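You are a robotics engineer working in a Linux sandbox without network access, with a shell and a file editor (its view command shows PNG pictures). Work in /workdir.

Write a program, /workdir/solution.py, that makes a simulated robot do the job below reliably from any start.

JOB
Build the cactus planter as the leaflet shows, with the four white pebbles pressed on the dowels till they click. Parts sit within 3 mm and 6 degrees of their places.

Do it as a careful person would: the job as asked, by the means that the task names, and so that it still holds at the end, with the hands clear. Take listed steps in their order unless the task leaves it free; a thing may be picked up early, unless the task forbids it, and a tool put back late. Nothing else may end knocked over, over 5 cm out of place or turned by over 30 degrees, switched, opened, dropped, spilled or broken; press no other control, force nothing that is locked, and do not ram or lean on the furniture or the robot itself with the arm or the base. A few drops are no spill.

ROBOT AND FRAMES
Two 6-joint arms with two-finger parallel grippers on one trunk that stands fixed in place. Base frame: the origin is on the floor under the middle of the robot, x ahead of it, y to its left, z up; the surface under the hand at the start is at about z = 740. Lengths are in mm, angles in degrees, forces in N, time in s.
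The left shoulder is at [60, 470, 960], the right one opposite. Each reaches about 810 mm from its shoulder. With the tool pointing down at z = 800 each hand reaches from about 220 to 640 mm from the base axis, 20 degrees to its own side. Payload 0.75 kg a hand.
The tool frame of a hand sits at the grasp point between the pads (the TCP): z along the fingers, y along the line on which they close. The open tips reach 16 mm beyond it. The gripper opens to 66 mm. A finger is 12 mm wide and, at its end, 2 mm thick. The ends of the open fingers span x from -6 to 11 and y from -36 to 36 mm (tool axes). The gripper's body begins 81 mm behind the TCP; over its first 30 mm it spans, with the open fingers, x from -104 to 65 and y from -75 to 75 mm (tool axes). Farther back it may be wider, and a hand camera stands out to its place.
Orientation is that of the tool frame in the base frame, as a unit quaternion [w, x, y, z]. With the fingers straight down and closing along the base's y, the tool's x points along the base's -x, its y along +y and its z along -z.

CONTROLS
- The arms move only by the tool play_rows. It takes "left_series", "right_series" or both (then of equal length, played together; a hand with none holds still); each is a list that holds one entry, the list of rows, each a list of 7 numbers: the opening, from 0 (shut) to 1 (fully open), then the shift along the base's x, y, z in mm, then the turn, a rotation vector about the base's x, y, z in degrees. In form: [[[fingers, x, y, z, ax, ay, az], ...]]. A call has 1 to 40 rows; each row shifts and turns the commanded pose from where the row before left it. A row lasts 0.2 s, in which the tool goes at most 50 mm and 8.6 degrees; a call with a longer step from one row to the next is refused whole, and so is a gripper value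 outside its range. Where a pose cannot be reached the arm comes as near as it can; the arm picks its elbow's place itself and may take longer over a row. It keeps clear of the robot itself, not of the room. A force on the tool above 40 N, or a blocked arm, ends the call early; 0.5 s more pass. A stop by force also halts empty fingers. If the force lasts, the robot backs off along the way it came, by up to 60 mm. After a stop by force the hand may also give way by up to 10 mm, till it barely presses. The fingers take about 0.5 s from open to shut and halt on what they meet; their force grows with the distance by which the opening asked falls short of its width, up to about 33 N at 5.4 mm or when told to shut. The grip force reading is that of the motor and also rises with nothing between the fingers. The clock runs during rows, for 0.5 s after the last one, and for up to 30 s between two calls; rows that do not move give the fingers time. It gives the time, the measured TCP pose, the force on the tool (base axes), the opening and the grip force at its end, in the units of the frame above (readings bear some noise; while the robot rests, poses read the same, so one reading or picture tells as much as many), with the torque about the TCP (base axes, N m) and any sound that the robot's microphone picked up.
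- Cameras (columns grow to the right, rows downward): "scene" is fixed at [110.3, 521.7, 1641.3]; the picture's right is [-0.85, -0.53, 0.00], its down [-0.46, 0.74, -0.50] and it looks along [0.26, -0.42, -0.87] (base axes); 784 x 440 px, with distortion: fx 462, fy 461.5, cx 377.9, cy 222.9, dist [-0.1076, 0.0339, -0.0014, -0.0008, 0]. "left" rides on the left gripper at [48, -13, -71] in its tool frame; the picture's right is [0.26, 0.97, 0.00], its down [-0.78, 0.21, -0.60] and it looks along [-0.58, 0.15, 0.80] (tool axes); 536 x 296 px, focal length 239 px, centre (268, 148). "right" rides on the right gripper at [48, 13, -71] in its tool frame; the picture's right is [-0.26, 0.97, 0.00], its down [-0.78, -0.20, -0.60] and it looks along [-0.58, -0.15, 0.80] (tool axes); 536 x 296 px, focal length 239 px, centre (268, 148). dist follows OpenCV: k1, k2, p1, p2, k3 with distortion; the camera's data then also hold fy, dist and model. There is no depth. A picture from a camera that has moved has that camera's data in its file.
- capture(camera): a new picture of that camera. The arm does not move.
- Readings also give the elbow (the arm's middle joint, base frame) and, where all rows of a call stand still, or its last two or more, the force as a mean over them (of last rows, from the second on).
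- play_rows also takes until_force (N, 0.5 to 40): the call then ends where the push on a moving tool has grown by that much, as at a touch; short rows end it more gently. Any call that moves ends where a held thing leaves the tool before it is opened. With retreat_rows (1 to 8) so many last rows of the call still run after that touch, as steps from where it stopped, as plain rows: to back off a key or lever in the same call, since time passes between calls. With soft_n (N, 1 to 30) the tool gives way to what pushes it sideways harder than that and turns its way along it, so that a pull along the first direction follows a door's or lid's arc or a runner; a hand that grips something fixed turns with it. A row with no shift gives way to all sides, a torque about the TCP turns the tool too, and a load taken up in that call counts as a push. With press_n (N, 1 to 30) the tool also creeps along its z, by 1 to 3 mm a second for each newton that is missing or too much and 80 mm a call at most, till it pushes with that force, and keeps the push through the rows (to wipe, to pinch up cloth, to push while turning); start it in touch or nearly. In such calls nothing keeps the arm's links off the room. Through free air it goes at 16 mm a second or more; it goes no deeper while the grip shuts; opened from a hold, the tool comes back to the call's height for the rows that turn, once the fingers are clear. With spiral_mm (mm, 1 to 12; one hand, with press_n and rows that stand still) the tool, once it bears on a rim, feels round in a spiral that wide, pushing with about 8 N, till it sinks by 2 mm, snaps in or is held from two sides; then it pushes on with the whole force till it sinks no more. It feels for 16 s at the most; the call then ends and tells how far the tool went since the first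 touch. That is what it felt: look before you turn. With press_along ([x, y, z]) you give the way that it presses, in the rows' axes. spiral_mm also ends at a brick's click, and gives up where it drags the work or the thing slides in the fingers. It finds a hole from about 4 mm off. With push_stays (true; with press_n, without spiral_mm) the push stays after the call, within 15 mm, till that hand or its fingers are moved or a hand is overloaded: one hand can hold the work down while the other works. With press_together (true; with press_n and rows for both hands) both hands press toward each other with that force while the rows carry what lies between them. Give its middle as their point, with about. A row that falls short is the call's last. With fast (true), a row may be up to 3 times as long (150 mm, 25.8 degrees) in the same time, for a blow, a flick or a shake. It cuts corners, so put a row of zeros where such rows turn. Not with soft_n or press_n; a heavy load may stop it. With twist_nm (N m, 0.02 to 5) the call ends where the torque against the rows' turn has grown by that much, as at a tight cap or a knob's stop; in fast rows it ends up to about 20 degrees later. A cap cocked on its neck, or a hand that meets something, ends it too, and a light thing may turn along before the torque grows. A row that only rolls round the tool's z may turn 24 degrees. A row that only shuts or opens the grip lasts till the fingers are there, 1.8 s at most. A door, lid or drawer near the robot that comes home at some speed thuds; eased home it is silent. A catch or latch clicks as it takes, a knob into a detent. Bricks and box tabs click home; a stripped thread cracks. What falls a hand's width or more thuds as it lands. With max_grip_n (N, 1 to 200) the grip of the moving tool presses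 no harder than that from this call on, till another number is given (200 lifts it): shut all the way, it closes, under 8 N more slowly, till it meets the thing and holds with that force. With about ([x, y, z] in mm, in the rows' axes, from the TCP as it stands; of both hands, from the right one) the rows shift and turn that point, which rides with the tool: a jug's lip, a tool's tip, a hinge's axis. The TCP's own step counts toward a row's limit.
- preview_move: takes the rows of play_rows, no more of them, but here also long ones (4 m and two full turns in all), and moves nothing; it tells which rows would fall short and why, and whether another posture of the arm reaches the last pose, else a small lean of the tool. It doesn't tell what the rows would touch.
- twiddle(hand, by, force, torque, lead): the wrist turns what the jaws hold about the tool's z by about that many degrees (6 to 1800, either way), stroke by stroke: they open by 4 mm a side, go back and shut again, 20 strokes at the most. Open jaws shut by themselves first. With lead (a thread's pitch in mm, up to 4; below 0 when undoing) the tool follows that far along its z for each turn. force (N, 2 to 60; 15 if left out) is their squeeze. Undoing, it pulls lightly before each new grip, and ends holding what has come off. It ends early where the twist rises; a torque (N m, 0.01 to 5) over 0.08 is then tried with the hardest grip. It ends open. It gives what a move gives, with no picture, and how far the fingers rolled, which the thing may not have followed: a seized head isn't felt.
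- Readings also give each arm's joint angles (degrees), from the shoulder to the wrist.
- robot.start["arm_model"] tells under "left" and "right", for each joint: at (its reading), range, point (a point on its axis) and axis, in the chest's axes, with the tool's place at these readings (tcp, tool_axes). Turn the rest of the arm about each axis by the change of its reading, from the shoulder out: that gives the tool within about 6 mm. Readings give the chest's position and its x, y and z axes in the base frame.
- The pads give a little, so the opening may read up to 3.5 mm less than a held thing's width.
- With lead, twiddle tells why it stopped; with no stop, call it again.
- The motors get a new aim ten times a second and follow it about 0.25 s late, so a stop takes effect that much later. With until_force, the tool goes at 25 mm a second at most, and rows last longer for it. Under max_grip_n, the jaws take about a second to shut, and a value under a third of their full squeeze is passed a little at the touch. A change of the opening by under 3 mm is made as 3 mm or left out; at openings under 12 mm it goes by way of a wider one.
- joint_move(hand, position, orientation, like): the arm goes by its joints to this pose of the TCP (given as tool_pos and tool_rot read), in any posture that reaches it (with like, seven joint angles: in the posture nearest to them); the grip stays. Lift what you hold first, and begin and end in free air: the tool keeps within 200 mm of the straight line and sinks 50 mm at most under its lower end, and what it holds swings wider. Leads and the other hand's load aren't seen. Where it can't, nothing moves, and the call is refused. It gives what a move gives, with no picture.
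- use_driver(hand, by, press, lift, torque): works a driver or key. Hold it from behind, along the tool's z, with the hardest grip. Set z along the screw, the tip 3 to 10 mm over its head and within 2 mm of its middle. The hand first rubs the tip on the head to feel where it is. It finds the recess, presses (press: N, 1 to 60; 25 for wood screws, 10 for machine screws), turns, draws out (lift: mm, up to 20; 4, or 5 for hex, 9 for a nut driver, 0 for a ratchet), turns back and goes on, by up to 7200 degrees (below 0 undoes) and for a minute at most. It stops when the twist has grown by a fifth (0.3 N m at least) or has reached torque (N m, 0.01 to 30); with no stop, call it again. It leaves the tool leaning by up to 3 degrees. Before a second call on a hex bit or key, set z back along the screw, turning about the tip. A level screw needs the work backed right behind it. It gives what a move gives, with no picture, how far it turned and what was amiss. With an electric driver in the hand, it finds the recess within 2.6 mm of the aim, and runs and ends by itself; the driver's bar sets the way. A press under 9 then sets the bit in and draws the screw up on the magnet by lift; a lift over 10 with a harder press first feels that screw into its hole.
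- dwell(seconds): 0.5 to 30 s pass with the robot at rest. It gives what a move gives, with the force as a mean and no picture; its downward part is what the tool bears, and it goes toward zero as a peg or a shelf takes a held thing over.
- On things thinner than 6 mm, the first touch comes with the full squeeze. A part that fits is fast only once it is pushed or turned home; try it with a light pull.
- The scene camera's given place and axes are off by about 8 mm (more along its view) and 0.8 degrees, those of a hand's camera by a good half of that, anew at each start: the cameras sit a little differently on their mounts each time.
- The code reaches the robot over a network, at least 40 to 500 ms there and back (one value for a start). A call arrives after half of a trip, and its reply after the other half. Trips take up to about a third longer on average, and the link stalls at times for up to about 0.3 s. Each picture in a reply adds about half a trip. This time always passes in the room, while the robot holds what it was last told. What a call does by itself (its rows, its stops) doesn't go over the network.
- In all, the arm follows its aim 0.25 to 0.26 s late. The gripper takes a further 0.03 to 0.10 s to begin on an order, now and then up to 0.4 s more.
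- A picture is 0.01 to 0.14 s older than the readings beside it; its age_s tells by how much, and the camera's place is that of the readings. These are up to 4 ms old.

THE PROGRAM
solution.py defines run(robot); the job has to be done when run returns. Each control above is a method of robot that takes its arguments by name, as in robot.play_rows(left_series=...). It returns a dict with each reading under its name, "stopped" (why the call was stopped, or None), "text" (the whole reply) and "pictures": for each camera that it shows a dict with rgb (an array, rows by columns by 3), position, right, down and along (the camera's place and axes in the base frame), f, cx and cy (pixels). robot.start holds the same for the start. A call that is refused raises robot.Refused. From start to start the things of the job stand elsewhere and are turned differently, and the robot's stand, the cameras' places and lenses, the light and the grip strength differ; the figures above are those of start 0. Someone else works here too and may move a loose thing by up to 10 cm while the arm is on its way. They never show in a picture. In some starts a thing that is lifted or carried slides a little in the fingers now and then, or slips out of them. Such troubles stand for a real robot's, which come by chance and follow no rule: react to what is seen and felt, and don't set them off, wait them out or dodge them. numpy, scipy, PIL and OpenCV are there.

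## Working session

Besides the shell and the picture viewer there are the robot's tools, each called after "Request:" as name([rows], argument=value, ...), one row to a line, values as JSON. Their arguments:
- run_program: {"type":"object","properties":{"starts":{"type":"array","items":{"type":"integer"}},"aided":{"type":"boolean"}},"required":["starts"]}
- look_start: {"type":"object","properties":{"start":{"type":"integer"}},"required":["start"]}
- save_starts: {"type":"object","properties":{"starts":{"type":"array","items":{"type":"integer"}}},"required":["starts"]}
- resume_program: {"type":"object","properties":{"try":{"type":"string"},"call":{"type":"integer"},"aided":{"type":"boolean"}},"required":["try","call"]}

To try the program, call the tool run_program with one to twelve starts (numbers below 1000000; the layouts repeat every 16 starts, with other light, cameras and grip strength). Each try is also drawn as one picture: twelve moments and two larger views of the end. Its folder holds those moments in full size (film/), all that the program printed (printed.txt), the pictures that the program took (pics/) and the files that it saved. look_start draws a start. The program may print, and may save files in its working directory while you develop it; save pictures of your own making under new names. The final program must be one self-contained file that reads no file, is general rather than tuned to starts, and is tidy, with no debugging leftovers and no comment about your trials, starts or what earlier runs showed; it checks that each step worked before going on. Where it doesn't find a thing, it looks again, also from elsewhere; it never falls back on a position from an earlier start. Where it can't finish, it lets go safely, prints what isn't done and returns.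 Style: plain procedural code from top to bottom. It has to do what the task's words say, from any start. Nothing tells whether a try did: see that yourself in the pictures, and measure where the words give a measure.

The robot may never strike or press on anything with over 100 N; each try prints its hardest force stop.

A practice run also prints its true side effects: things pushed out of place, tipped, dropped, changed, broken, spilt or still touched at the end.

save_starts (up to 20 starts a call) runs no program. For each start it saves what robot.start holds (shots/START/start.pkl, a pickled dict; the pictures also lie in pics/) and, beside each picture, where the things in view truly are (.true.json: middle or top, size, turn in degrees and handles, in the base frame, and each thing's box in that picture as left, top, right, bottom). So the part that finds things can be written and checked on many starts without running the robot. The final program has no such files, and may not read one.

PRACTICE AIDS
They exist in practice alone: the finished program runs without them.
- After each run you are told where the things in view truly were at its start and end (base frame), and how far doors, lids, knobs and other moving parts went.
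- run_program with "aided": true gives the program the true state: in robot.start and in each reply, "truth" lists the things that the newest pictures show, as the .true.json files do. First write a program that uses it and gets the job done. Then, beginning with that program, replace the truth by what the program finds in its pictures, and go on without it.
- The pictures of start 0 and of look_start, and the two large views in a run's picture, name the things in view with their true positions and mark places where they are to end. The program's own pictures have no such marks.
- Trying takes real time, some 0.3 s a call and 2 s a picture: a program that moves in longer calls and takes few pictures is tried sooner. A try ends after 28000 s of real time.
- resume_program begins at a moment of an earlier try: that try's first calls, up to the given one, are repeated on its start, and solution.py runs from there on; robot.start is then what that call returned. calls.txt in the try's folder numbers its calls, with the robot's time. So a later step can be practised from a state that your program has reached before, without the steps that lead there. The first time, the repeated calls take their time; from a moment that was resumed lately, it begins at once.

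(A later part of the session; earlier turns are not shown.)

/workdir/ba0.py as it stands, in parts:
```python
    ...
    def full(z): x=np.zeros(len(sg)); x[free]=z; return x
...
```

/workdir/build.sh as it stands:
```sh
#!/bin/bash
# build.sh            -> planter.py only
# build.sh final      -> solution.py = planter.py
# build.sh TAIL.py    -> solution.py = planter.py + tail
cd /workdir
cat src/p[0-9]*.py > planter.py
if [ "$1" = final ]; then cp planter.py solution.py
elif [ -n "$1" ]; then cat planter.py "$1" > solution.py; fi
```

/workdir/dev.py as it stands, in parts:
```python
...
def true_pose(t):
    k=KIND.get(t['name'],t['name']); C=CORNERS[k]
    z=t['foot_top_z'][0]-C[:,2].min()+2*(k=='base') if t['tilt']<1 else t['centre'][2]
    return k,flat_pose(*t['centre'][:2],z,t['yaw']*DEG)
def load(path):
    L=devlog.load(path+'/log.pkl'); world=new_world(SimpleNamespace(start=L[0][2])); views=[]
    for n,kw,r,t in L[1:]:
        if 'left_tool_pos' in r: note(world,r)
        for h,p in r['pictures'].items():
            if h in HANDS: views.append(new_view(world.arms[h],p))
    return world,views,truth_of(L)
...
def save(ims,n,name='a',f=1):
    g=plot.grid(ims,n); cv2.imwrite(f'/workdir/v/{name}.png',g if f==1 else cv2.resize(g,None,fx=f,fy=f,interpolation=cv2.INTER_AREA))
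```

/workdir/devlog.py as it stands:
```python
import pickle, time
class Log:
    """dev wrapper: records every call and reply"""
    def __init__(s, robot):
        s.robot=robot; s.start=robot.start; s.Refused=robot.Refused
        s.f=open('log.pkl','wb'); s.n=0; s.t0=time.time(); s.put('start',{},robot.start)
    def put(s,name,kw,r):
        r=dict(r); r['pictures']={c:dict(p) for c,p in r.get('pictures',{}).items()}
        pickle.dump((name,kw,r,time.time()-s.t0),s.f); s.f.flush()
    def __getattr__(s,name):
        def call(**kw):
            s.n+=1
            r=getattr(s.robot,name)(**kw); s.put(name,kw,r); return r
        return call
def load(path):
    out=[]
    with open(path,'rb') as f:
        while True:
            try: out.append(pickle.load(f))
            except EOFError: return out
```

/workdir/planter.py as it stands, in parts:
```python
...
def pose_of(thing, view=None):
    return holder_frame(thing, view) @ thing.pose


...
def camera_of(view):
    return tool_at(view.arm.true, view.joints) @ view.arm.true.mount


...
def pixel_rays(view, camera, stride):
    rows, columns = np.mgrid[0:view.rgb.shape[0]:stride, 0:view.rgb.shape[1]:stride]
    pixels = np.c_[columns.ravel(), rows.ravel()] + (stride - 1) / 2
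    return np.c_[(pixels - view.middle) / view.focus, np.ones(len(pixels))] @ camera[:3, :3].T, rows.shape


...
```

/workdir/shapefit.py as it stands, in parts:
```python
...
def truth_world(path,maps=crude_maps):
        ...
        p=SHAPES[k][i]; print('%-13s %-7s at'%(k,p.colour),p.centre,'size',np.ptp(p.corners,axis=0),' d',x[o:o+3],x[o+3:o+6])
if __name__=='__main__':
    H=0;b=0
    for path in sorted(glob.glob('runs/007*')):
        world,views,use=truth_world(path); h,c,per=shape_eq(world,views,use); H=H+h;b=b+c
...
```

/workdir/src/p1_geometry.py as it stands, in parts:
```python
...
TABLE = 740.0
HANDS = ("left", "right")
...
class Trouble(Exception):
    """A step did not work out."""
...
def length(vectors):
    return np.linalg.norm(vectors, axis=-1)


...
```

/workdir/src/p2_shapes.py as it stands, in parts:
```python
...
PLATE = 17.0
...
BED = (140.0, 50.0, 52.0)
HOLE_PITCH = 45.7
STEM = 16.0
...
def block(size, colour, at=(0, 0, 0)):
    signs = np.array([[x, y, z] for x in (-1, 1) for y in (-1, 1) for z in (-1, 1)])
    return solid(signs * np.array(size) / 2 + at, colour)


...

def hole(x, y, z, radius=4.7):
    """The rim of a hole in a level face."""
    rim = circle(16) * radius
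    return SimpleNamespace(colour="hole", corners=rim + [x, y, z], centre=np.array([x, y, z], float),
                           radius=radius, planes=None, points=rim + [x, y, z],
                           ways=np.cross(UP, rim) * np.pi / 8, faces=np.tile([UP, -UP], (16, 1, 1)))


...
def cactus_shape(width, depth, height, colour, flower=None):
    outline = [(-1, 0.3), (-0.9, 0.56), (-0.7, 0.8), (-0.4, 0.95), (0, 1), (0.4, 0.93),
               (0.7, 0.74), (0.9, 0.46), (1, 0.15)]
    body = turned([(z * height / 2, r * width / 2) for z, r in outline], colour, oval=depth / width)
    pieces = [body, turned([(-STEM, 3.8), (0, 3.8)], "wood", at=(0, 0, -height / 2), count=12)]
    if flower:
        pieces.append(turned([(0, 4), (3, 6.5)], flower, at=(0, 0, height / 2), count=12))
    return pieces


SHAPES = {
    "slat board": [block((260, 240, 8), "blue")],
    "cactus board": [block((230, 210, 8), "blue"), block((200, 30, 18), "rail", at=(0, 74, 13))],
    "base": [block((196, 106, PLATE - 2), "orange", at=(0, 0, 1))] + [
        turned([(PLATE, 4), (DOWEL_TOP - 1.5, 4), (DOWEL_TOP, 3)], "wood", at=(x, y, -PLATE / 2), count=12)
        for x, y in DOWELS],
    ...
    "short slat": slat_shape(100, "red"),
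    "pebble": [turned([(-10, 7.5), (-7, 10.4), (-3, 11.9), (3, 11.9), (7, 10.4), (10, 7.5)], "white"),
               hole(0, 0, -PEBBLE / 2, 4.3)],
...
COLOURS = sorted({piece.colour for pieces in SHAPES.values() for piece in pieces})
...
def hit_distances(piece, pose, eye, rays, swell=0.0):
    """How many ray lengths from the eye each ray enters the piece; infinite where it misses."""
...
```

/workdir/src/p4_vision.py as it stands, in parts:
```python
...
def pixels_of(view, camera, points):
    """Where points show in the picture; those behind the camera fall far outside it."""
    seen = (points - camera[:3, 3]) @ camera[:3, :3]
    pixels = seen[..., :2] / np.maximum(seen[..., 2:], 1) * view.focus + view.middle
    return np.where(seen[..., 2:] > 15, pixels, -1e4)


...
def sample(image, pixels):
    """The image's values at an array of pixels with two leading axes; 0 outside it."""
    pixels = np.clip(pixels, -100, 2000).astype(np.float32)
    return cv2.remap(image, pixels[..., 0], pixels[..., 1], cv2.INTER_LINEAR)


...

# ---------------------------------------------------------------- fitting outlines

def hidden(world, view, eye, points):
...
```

```bash
cd /workdir && python - <<'EOF'
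s=open('src/p2_shapes.py').read()
s=s.replace('HOLE_PITCH = 45.7','HOLE_PITCH = 46.0').replace('radius=4.7','radius=4.4')
s=s.replace('block((196, 106, PLATE - 2), "orange", at=(0, 0, 1))','block((196, 106, PLATE - 2.6), "orange", at=(0, 0, 1.3))')
s=s.replace('''[(-1, 0.3), (-0.9, 0.56), (-0.7, 0.8), (-0.4, 0.95), (0, 1), (0.4, 0.93),
               (0.7, 0.74), (0.9, 0.46), (1, 0.15)]''','''[(-1, 0.45), (-0.9, 0.66), (-0.7, 0.85), (-0.4, 0.97), (0, 1), (0.4, 0.93),
               (0.7, 0.74), (0.9, 0.47), (1, 0.18)]''')
s=s.replace('[(-10, 7.5), (-7, 10.4), (-3, 11.9), (3, 11.9), (7, 10.4), (10, 7.5)]','[(-10, 8.6), (-7, 10.8), (-3, 11.8), (3, 11.8), (7, 10.8), (10, 8.6)]')
s=s.replace('[(0, 4), (3, 6.5)]','[(0, 5), (2.5, 7)]')
open('src/p2_shapes.py','w').write(s)
s=open('dev.py').read().replace("2*(k=='base')","2.6*(k=='base')"); open('dev.py','w').write(s)
EOF
./build.sh; cat > labels.py <<'EOF'
from shapefit import *
NAMES=COLOURS+['table','bedtop','near']
def label(world,v):
    cam=camera_of(v); rays,shape=pixel_rays(v,cam,1); eye=cam[:3,3]
    t=(TABLE-eye[2])/np.minimum(rays[:,2],-1e-6); X=eye+rays*t[:,None]
    lab=np.where((X[:,0]>295)&(X[:,0]<560)&(abs(X[:,1])<480),NAMES.index('table'),-1)
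    for th in world.things:
        pose=pose_of(th,v)
        for p in SHAPES[th.kind]:
            d=hit_distances(p,pose,eye,rays,0 if th.flat else 12); m=d<t
            if not th.flat and 'cactus' in th.kind: m=length(np.cross(rays/length(rays)[:,None],pose[:3,3]-eye))<50; d=t*0
            t=np.where(m,d,t); lab[m]=NAMES.index(p.colour) if th.flat else -1
            if p.colour=='grey': lab[m&(eye[2]+rays[:,2]*np.where(m,d,0)>pose[2,3]+25.9)]=NAMES.index('bedtop')
    lab=lab.reshape(shape).astype(np.int16); k=np.ones((5,5),np.uint8)
    lab[(cv2.erode(lab,k)!=cv2.dilate(lab,k))|(cv2.erode(v.clear,np.ones((9,9)))<.99)]=-1
    return lab
if __name__=='__main__':
    out=[]; rng=np.random.default_rng(0)
    for path in sorted(glob.glob('runs/007*')+glob.glob('runs/005*')+glob.glob('runs/008*')):
        world,views,use=truth_world(path)
        for h in HANDS:
            V=[v for v in views if v.arm.hand==h]; V=V[:14] if len(V)<20 else V[::2]; D={}; tabs=[]
            for v in V:
                lab=label(world,v); I=cv2.GaussianBlur(v.rgb,(0,0),.7)
                for i,n in enumerate(NAMES):
                    if (lab==i).any(): D.setdefault(n,[]).append(I[lab==i])
                if (lab==NAMES.index('table')).sum()>2000: tabs.append(np.median(I[lab==NAMES.index('table')],0))
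            D={n:np.concatenate(a) for n,a in D.items()}; D={n:a[rng.integers(len(a),size=1500)] for n,a in D.items()}
            out.append((path,h,D)); w=np.median(D['table'],0); tabs=np.array(tabs); print(path[5:],h,w,np.log(tabs[:,1]/w[1]).std().round(2),np.log(tabs[:,0]/tabs[:,2]).std().round(2))
    pickle.dump(out,open('v/labels.pkl','wb'))
EOF
time python labels.py
```

```text
005_start0 left [236.  209.5 168. ] 0.15 0.05
005_start0 right [205. 170. 129.] 0.1 0.01
005_start10 left [214. 196. 163.] 0.06 0.01
005_start10 right [214. 186. 150.] 0.09 0.01
005_start11 left [254. 246. 209.] 0.03 0.04
005_start11 right [224. 197. 162.] 0.07 0.01
005_start3 left [214. 201. 165.] 0.1 0.02
005_start3 right [226. 214. 180.] 0.05 0.01
005_start5 left [215. 193. 169.] 0.04 0.0
005_start5 right [214. 187. 156.] 0.04 0.01
005_start8 left [179. 167. 140.] 0.05 0.02
005_start8 right [192. 173. 142.] 0.05 0.01
007_start32 left [240. 228. 193.] 0.08 0.01
007_start32 right [223. 212. 179.] 0.06 0.0
007_start33 left [209. 193. 163.] 0.09 0.02
007_start33 right [187.5 170.  140. ] 0.07 0.01
007_start34 left [203. 191. 159.] 0.08 0.02
007_start34 right [222. 202. 159.] 0.08 0.01
007_start35 left [219. 197. 160.] 0.08 0.02
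007_start35 right [233. 203. 162.] 0.05 0.01
007_start36 left [210. 198. 170.] 0.07 0.01
007_start36 right [189. 175. 146.] 0.05 0.01
007_start37 left [235. 212. 168.] 0.09 0.02
007_start37 right [204. 183. 143.] 0.07 0.01
007_start38 left [191.  183.  154.5] 0.04 0.01
007_start38 right [207. 192. 161.] 0.04 0.0
007_start39 left [202.5 190.  158. ] 0.08 0.0
007_start39 right [214. 198. 165.] 0.08 0.01
real	2m3.232s
user	2m2.715s
sys	0m0.464s
```

```bash
cd /workdir && cat > t.py <<'EOF'
from dev import *
out=pickle.load(open('v/labels.pkl','rb'))
def feat(a,w):
    L=np.log(a/w+.04); return np.c_[L[:,0]-L[:,1],L[:,2]-L[:,1],L.max(1)]
F={}
for path,h,D in out:
    w=np.median(D['table'],0)
    for n,a in D.items(): F.setdefault(n,[]).append((feat(a.astype(float),w),a))
ims=[]
for n,l in F.items():
    f=np.concatenate([a[0] for a in l]); c=np.concatenate([a[1] for a in l]); print('%-7s'%n,*[np.percentile(f[:,k],[2,16,50,84,98]) for k in range(3)])
    im=np.zeros((300,400,3),np.uint8)+40
    cv2.line(im,(150,0),(150,300),(90,90,90));cv2.line(im,(0,110),(400,110),(90,90,90))
    for k in np.arange(-1,1.6,.5): cv2.line(im,(int(150+k*140),105),(int(150+k*140),115),(255,255,255)); cv2.line(im,(145,int(110-k*140)),(155,int(110-k*140)),(255,255,255))
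    x=np.clip(150+f[:,0]*140,0,399).astype(int);y=np.clip(110-f[:,1]*140,0,299).astype(int); im[y,x]=c[:,::-1]
    cv2.putText(im,n,(5,20),0,.7,(255,255,255),2); ims.append(im)
save(ims,4)
EOF
python t.py
```

```text
blue    [-0.41 -0.38 -0.35 -0.33 -0.29] [0.26 0.3  0.31 0.32 0.34] [-0.24 -0.01  0.19  0.31  0.41]
dark    [-0.47 -0.22 -0.    0.53  1.05] [-0.13  0.03  0.17  0.31  0.46] [-1.98 -1.4  -0.91 -0.52 -0.15]
grey    [-0.44 -0.39 -0.27 -0.15  0.  ] [0.03 0.2  0.27 0.33 0.35] [-0.44 -0.26 -0.15 -0.03  0.12]
orange  [0.25 0.38 0.46 0.5  0.55] [-0.49 -0.36 -0.27 -0.14  0.01] [-0.71 -0.32 -0.2  -0.11 -0.  ]
rail    [-0.48 -0.39 -0.36 -0.33 -0.29] [0.23 0.29 0.31 0.32 0.37] [-0.64 -0.13  0.24  0.35  0.44]
red     [0.22 0.59 0.8  0.94 1.13] [-0.01  0.14  0.21  0.25  0.32] [-1.17 -0.55 -0.14  0.02  0.11]
white   [-0.12 -0.07 -0.05 -0.02  0.02] [0.01 0.06 0.11 0.14 0.21] [-0.45 -0.1   0.24  0.38  0.46]
wood    [0.02 0.08 0.13 0.17 0.23] [-0.32 -0.26 -0.22 -0.17 -0.1 ] [-0.73 -0.41 -0.24 -0.02  0.15]
table   [-0.08 -0.01 -0.    0.01  0.03] [-0.03 -0.01 -0.    0.01  0.06] [-0.27 -0.07  0.04  0.14  0.28]
bedtop  [-0.08 -0.04 -0.02  0.01  0.08] [-0.04  0.03  0.06  0.09  0.14] [-0.72 -0.15  0.    0.16  0.33]
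teal    [-0.83 -0.71 -0.59 -0.43 -0.28] [-0.21 -0.16 -0.12 -0.06  0.02] [-0.78 -0.61 -0.44 -0.22  0.21]
yellow  [-0.11 -0.05  0.02  0.08  0.09] [-0.97 -0.87 -0.7  -0.51 -0.26] [0.03 0.1  0.18 0.23 0.31]
lime    [-0.43 -0.38 -0.32 -0.26 -0.12] [-0.75 -0.62 -0.48 -0.32 -0.17] [-0.57 -0.32 -0.14  0.1   0.3 ]
green   [-0.68 -0.56 -0.43 -0.29 -0.17] [-0.46 -0.38 -0.3  -0.16 -0.  ] [-1.01 -0.86 -0.69 -0.46 -0.12]
pink    [0.29 0.41 0.55 0.62 0.66] [0.39 0.46 0.52 0.56 0.58] [0.03 0.1  0.17 0.24 0.31]
```

View /workdir/v/a.png

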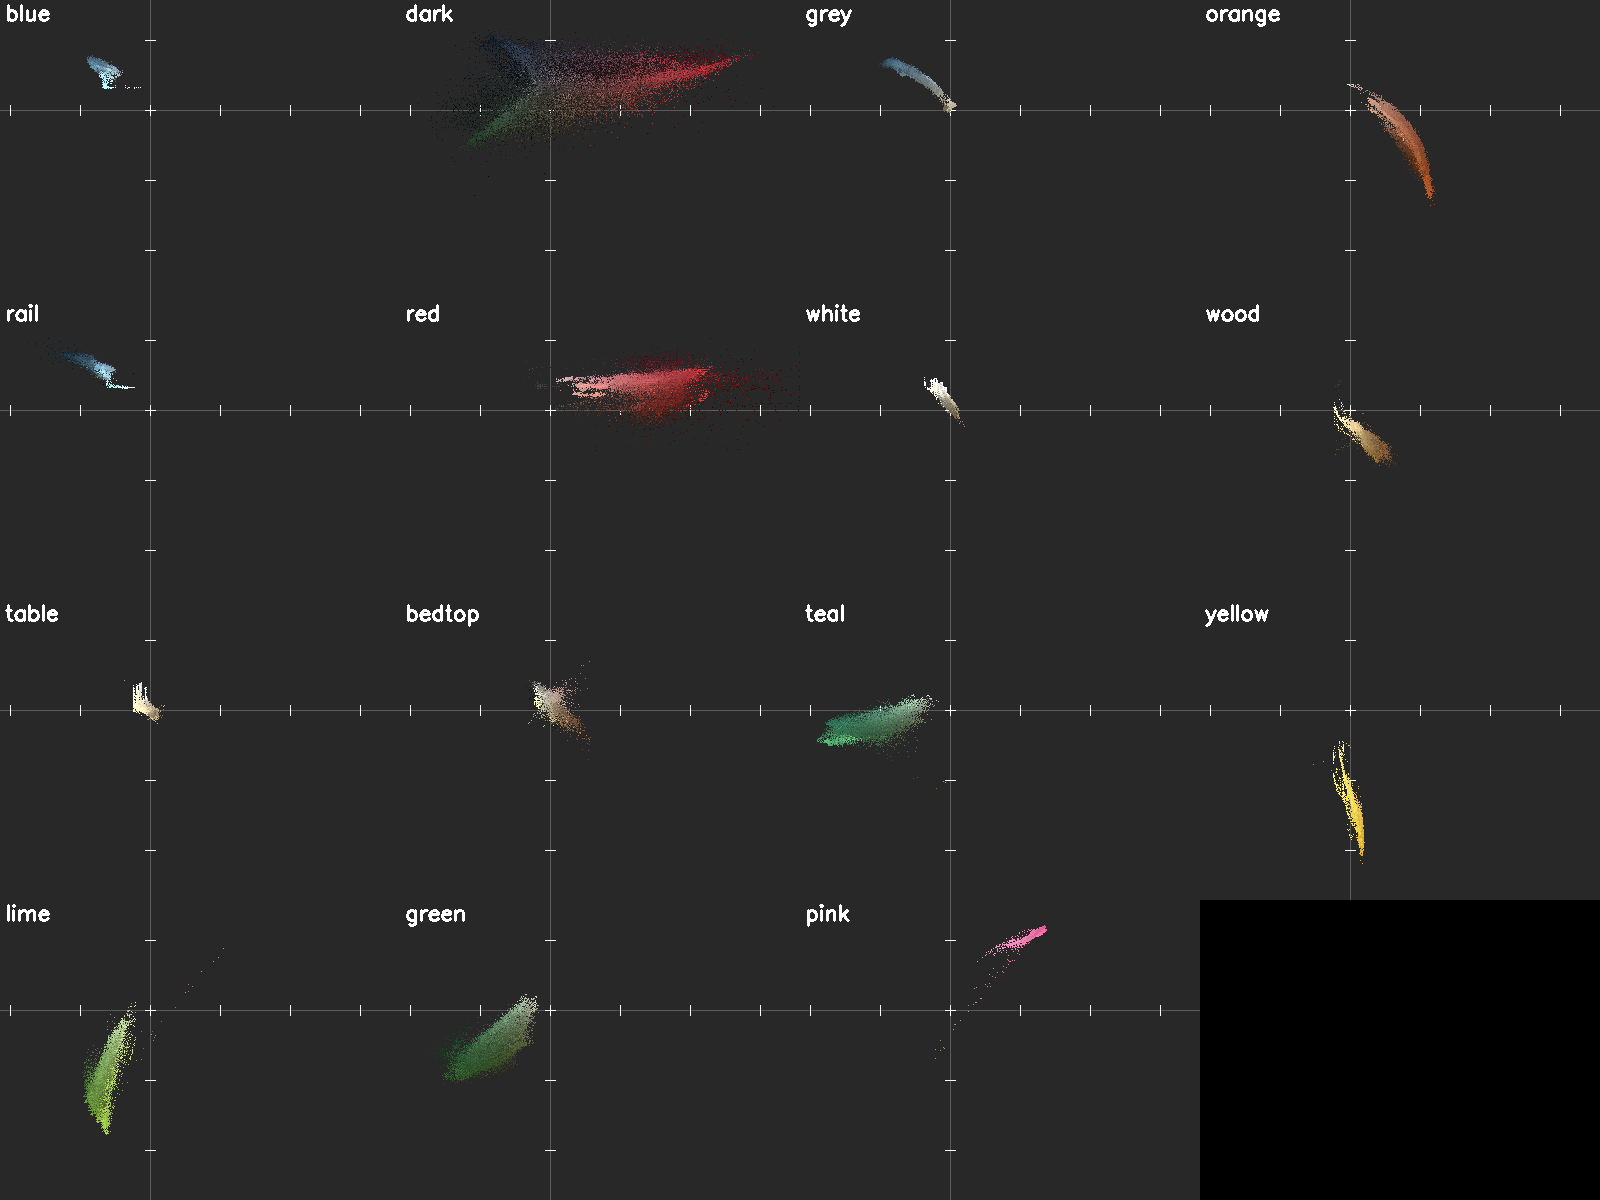

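```bash
cd /workdir && python - <<'EOF'
s=open('src/p4_vision.py').read()
s=s.replace('''# ---------------------------------------------------------------- fitting outlines
''','''# hue in degrees, its tolerance, and the least saturation
HUES = {"blue": (152, 32, 0.16), "orange": (-37, 17, 0.36), "red": (2, 17, 0.3), "pink": (29, 13, 0.35),
        "yellow": (-83, 12, 0.42), "lime": (-107, 12, 0.27), "green": (-127, 13, 0.24), "teal": (-151, 14, 0.22),
        "tan": (-60, 14, 0.31)}


def ramp(values, zero, one):
    return np.clip((values - zero) / (one - zero), 0, 1)


def table_colour(views):
    """The colour that the bare table has in one camera."""
    grid = np.stack(np.meshgrid(np.arange(320, 620, 8), np.arange(-500, 500, 8), [TABLE]), -1)[:, :, 0]
    colours = []
    for view in views:
        pixels = pixels_of(view, camera_of(view), grid)
        colours.append(sample(view.rgb, pixels)[sample(view.clear, pixels) > 0.99])
    colours = np.concatenate(colours).astype(float) + 1
    warmth = colours[:, 0] / colours[:, 2]
    colours = colours[(warmth > 1.08) & (warmth < 1.7) & (colours[:, 1] > 90)]
    if len(colours) < 500:
        raise Trouble("the table is not to be seen")
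    unclipped = colours[colours.max(1) < 250]
    return np.median(unclipped if len(unclipped) > 200 else colours, 0)


def paint(view):
    """view.maps tells for each colour how much each pixel looks like it, from 0 to 255."""
    smooth = cv2.GaussianBlur(view.rgb.astype(np.float32), (0, 0), 0.7)
    red, green, blue = cv2.split(np.log(smooth / view.arm.table_colour.astype(np.float32) + 0.04))
    across, upward = red - green + 0.09, blue - green - 0.17
    hue, saturation = np.degrees(np.arctan2(upward, across)), np.hypot(across, upward)
    light = np.maximum(red, np.maximum(green, blue - 0.17))
    maps = {name: ramp(abs((hue - middle + 180) % 360 - 180), 1.3 * width, 0.7 * width)
            * ramp(saturation, 0.8 * least, 1.2 * least) for name, (middle, width, least) in HUES.items()}
    maps["blue"] *= ramp(light, -1.1, -0.7)
    maps["dark"] = np.maximum(ramp(light, -0.45, -0.75) * (1 - maps["orange"]), maps["red"])
    maps["pale"] = ramp(saturation, 0.18, 0.09) * ramp(light, -0.6, -0.3)
    maps["table"] = ramp(np.hypot(red - green, blue - green), 0.12, 0.06) * ramp(light, -0.8, -0.5)
    maps["bright"] = ramp(blue, -0.7, 0.7)
    grain = cv2.GaussianBlur(abs(green - cv2.medianBlur(green, 5)), (0, 0), 4)
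    maps["gravel"] = ramp(grain, 0.006, 0.018) * ramp(cv2.GaussianBlur(saturation, (0, 0), 3), 0.3, 0.22) \\
        * ramp(cv2.GaussianBlur(light, (0, 0), 3), -0.7, -0.4)
    view.maps = {name: (values * 255).astype(np.uint8) for name, values in maps.items()}


# ---------------------------------------------------------------- fitting outlines
''')
open('src/p4_vision.py','w').write(s)
EOF
cat > src/p5_find.py <<'EOF'


# ---------------------------------------------------------------- finding things

CELL = 3.0
WHOLE_TABLE = (200, 740, -660, 660)


def grid_of(region, z):
    xs, ys = np.meshgrid(np.arange(region[0], region[1], CELL), np.arange(region[2], region[3], CELL), indexing="ij")
    return np.dstack([xs, ys, np.full(xs.shape, float(z))])


def from_above(views, colour, grid):
    """The colour's weighted sum over the views at the points of a level grid, and the sum of weights."""
    out = np.zeros(grid.shape[:2] + (2,), np.float32)
    for view in views:
        camera = camera_of(view)
        pixels = pixels_of(view, camera, grid)
        distance = length(grid - camera[:3, 3])
        weight = sample(view.clear, pixels) * ((camera[2, 3] - grid[..., 2]) / distance) ** 4 * np.minimum(300 / distance, 1.2) ** 2
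        out += np.dstack([sample(view.maps[colour], pixels) / 255 * weight, weight])
    return out
EOF
./build.sh; cat > t.py <<'EOF'
from shapefit import *
ims=[]
for s in (32,34,38):
    world,views,use=truth_world(f'runs/007_start{s}')
    for a in world.arms.values(): a.table_colour=table_colour([v for v in views if v.arm is a])
    t0=time.time()
    for v in views: paint(v)
    t1=time.time()
    def top(c,z):
        A=from_above(views,c,grid_of(WHOLE_TABLE,z)); return (A[...,0]/(A[...,1]+.02)*255)[::-1,::-1].astype(np.uint8)
    ims+=[np.dstack([top('blue',748),top('dark',757),top('orange',757)]),np.dstack([top('pale',755),top('bright',755),top('gravel',800)]),np.dstack([top('teal',775),top('green',775),top('lime',775)]),np.dstack([top('table',740),top('red',757),top('yellow',775)])]
    print(t1-t0,time.time()-t1)
save([cv2.resize(i,None,fx=1.9,fy=1.9) for i in ims[:8]],2)
EOF
python t.py
```

```text
0.43746018409729004 1.9703640937805176
0.4250619411468506 1.4668750762939453
0.4138295650482178 1.3345615863800049
```

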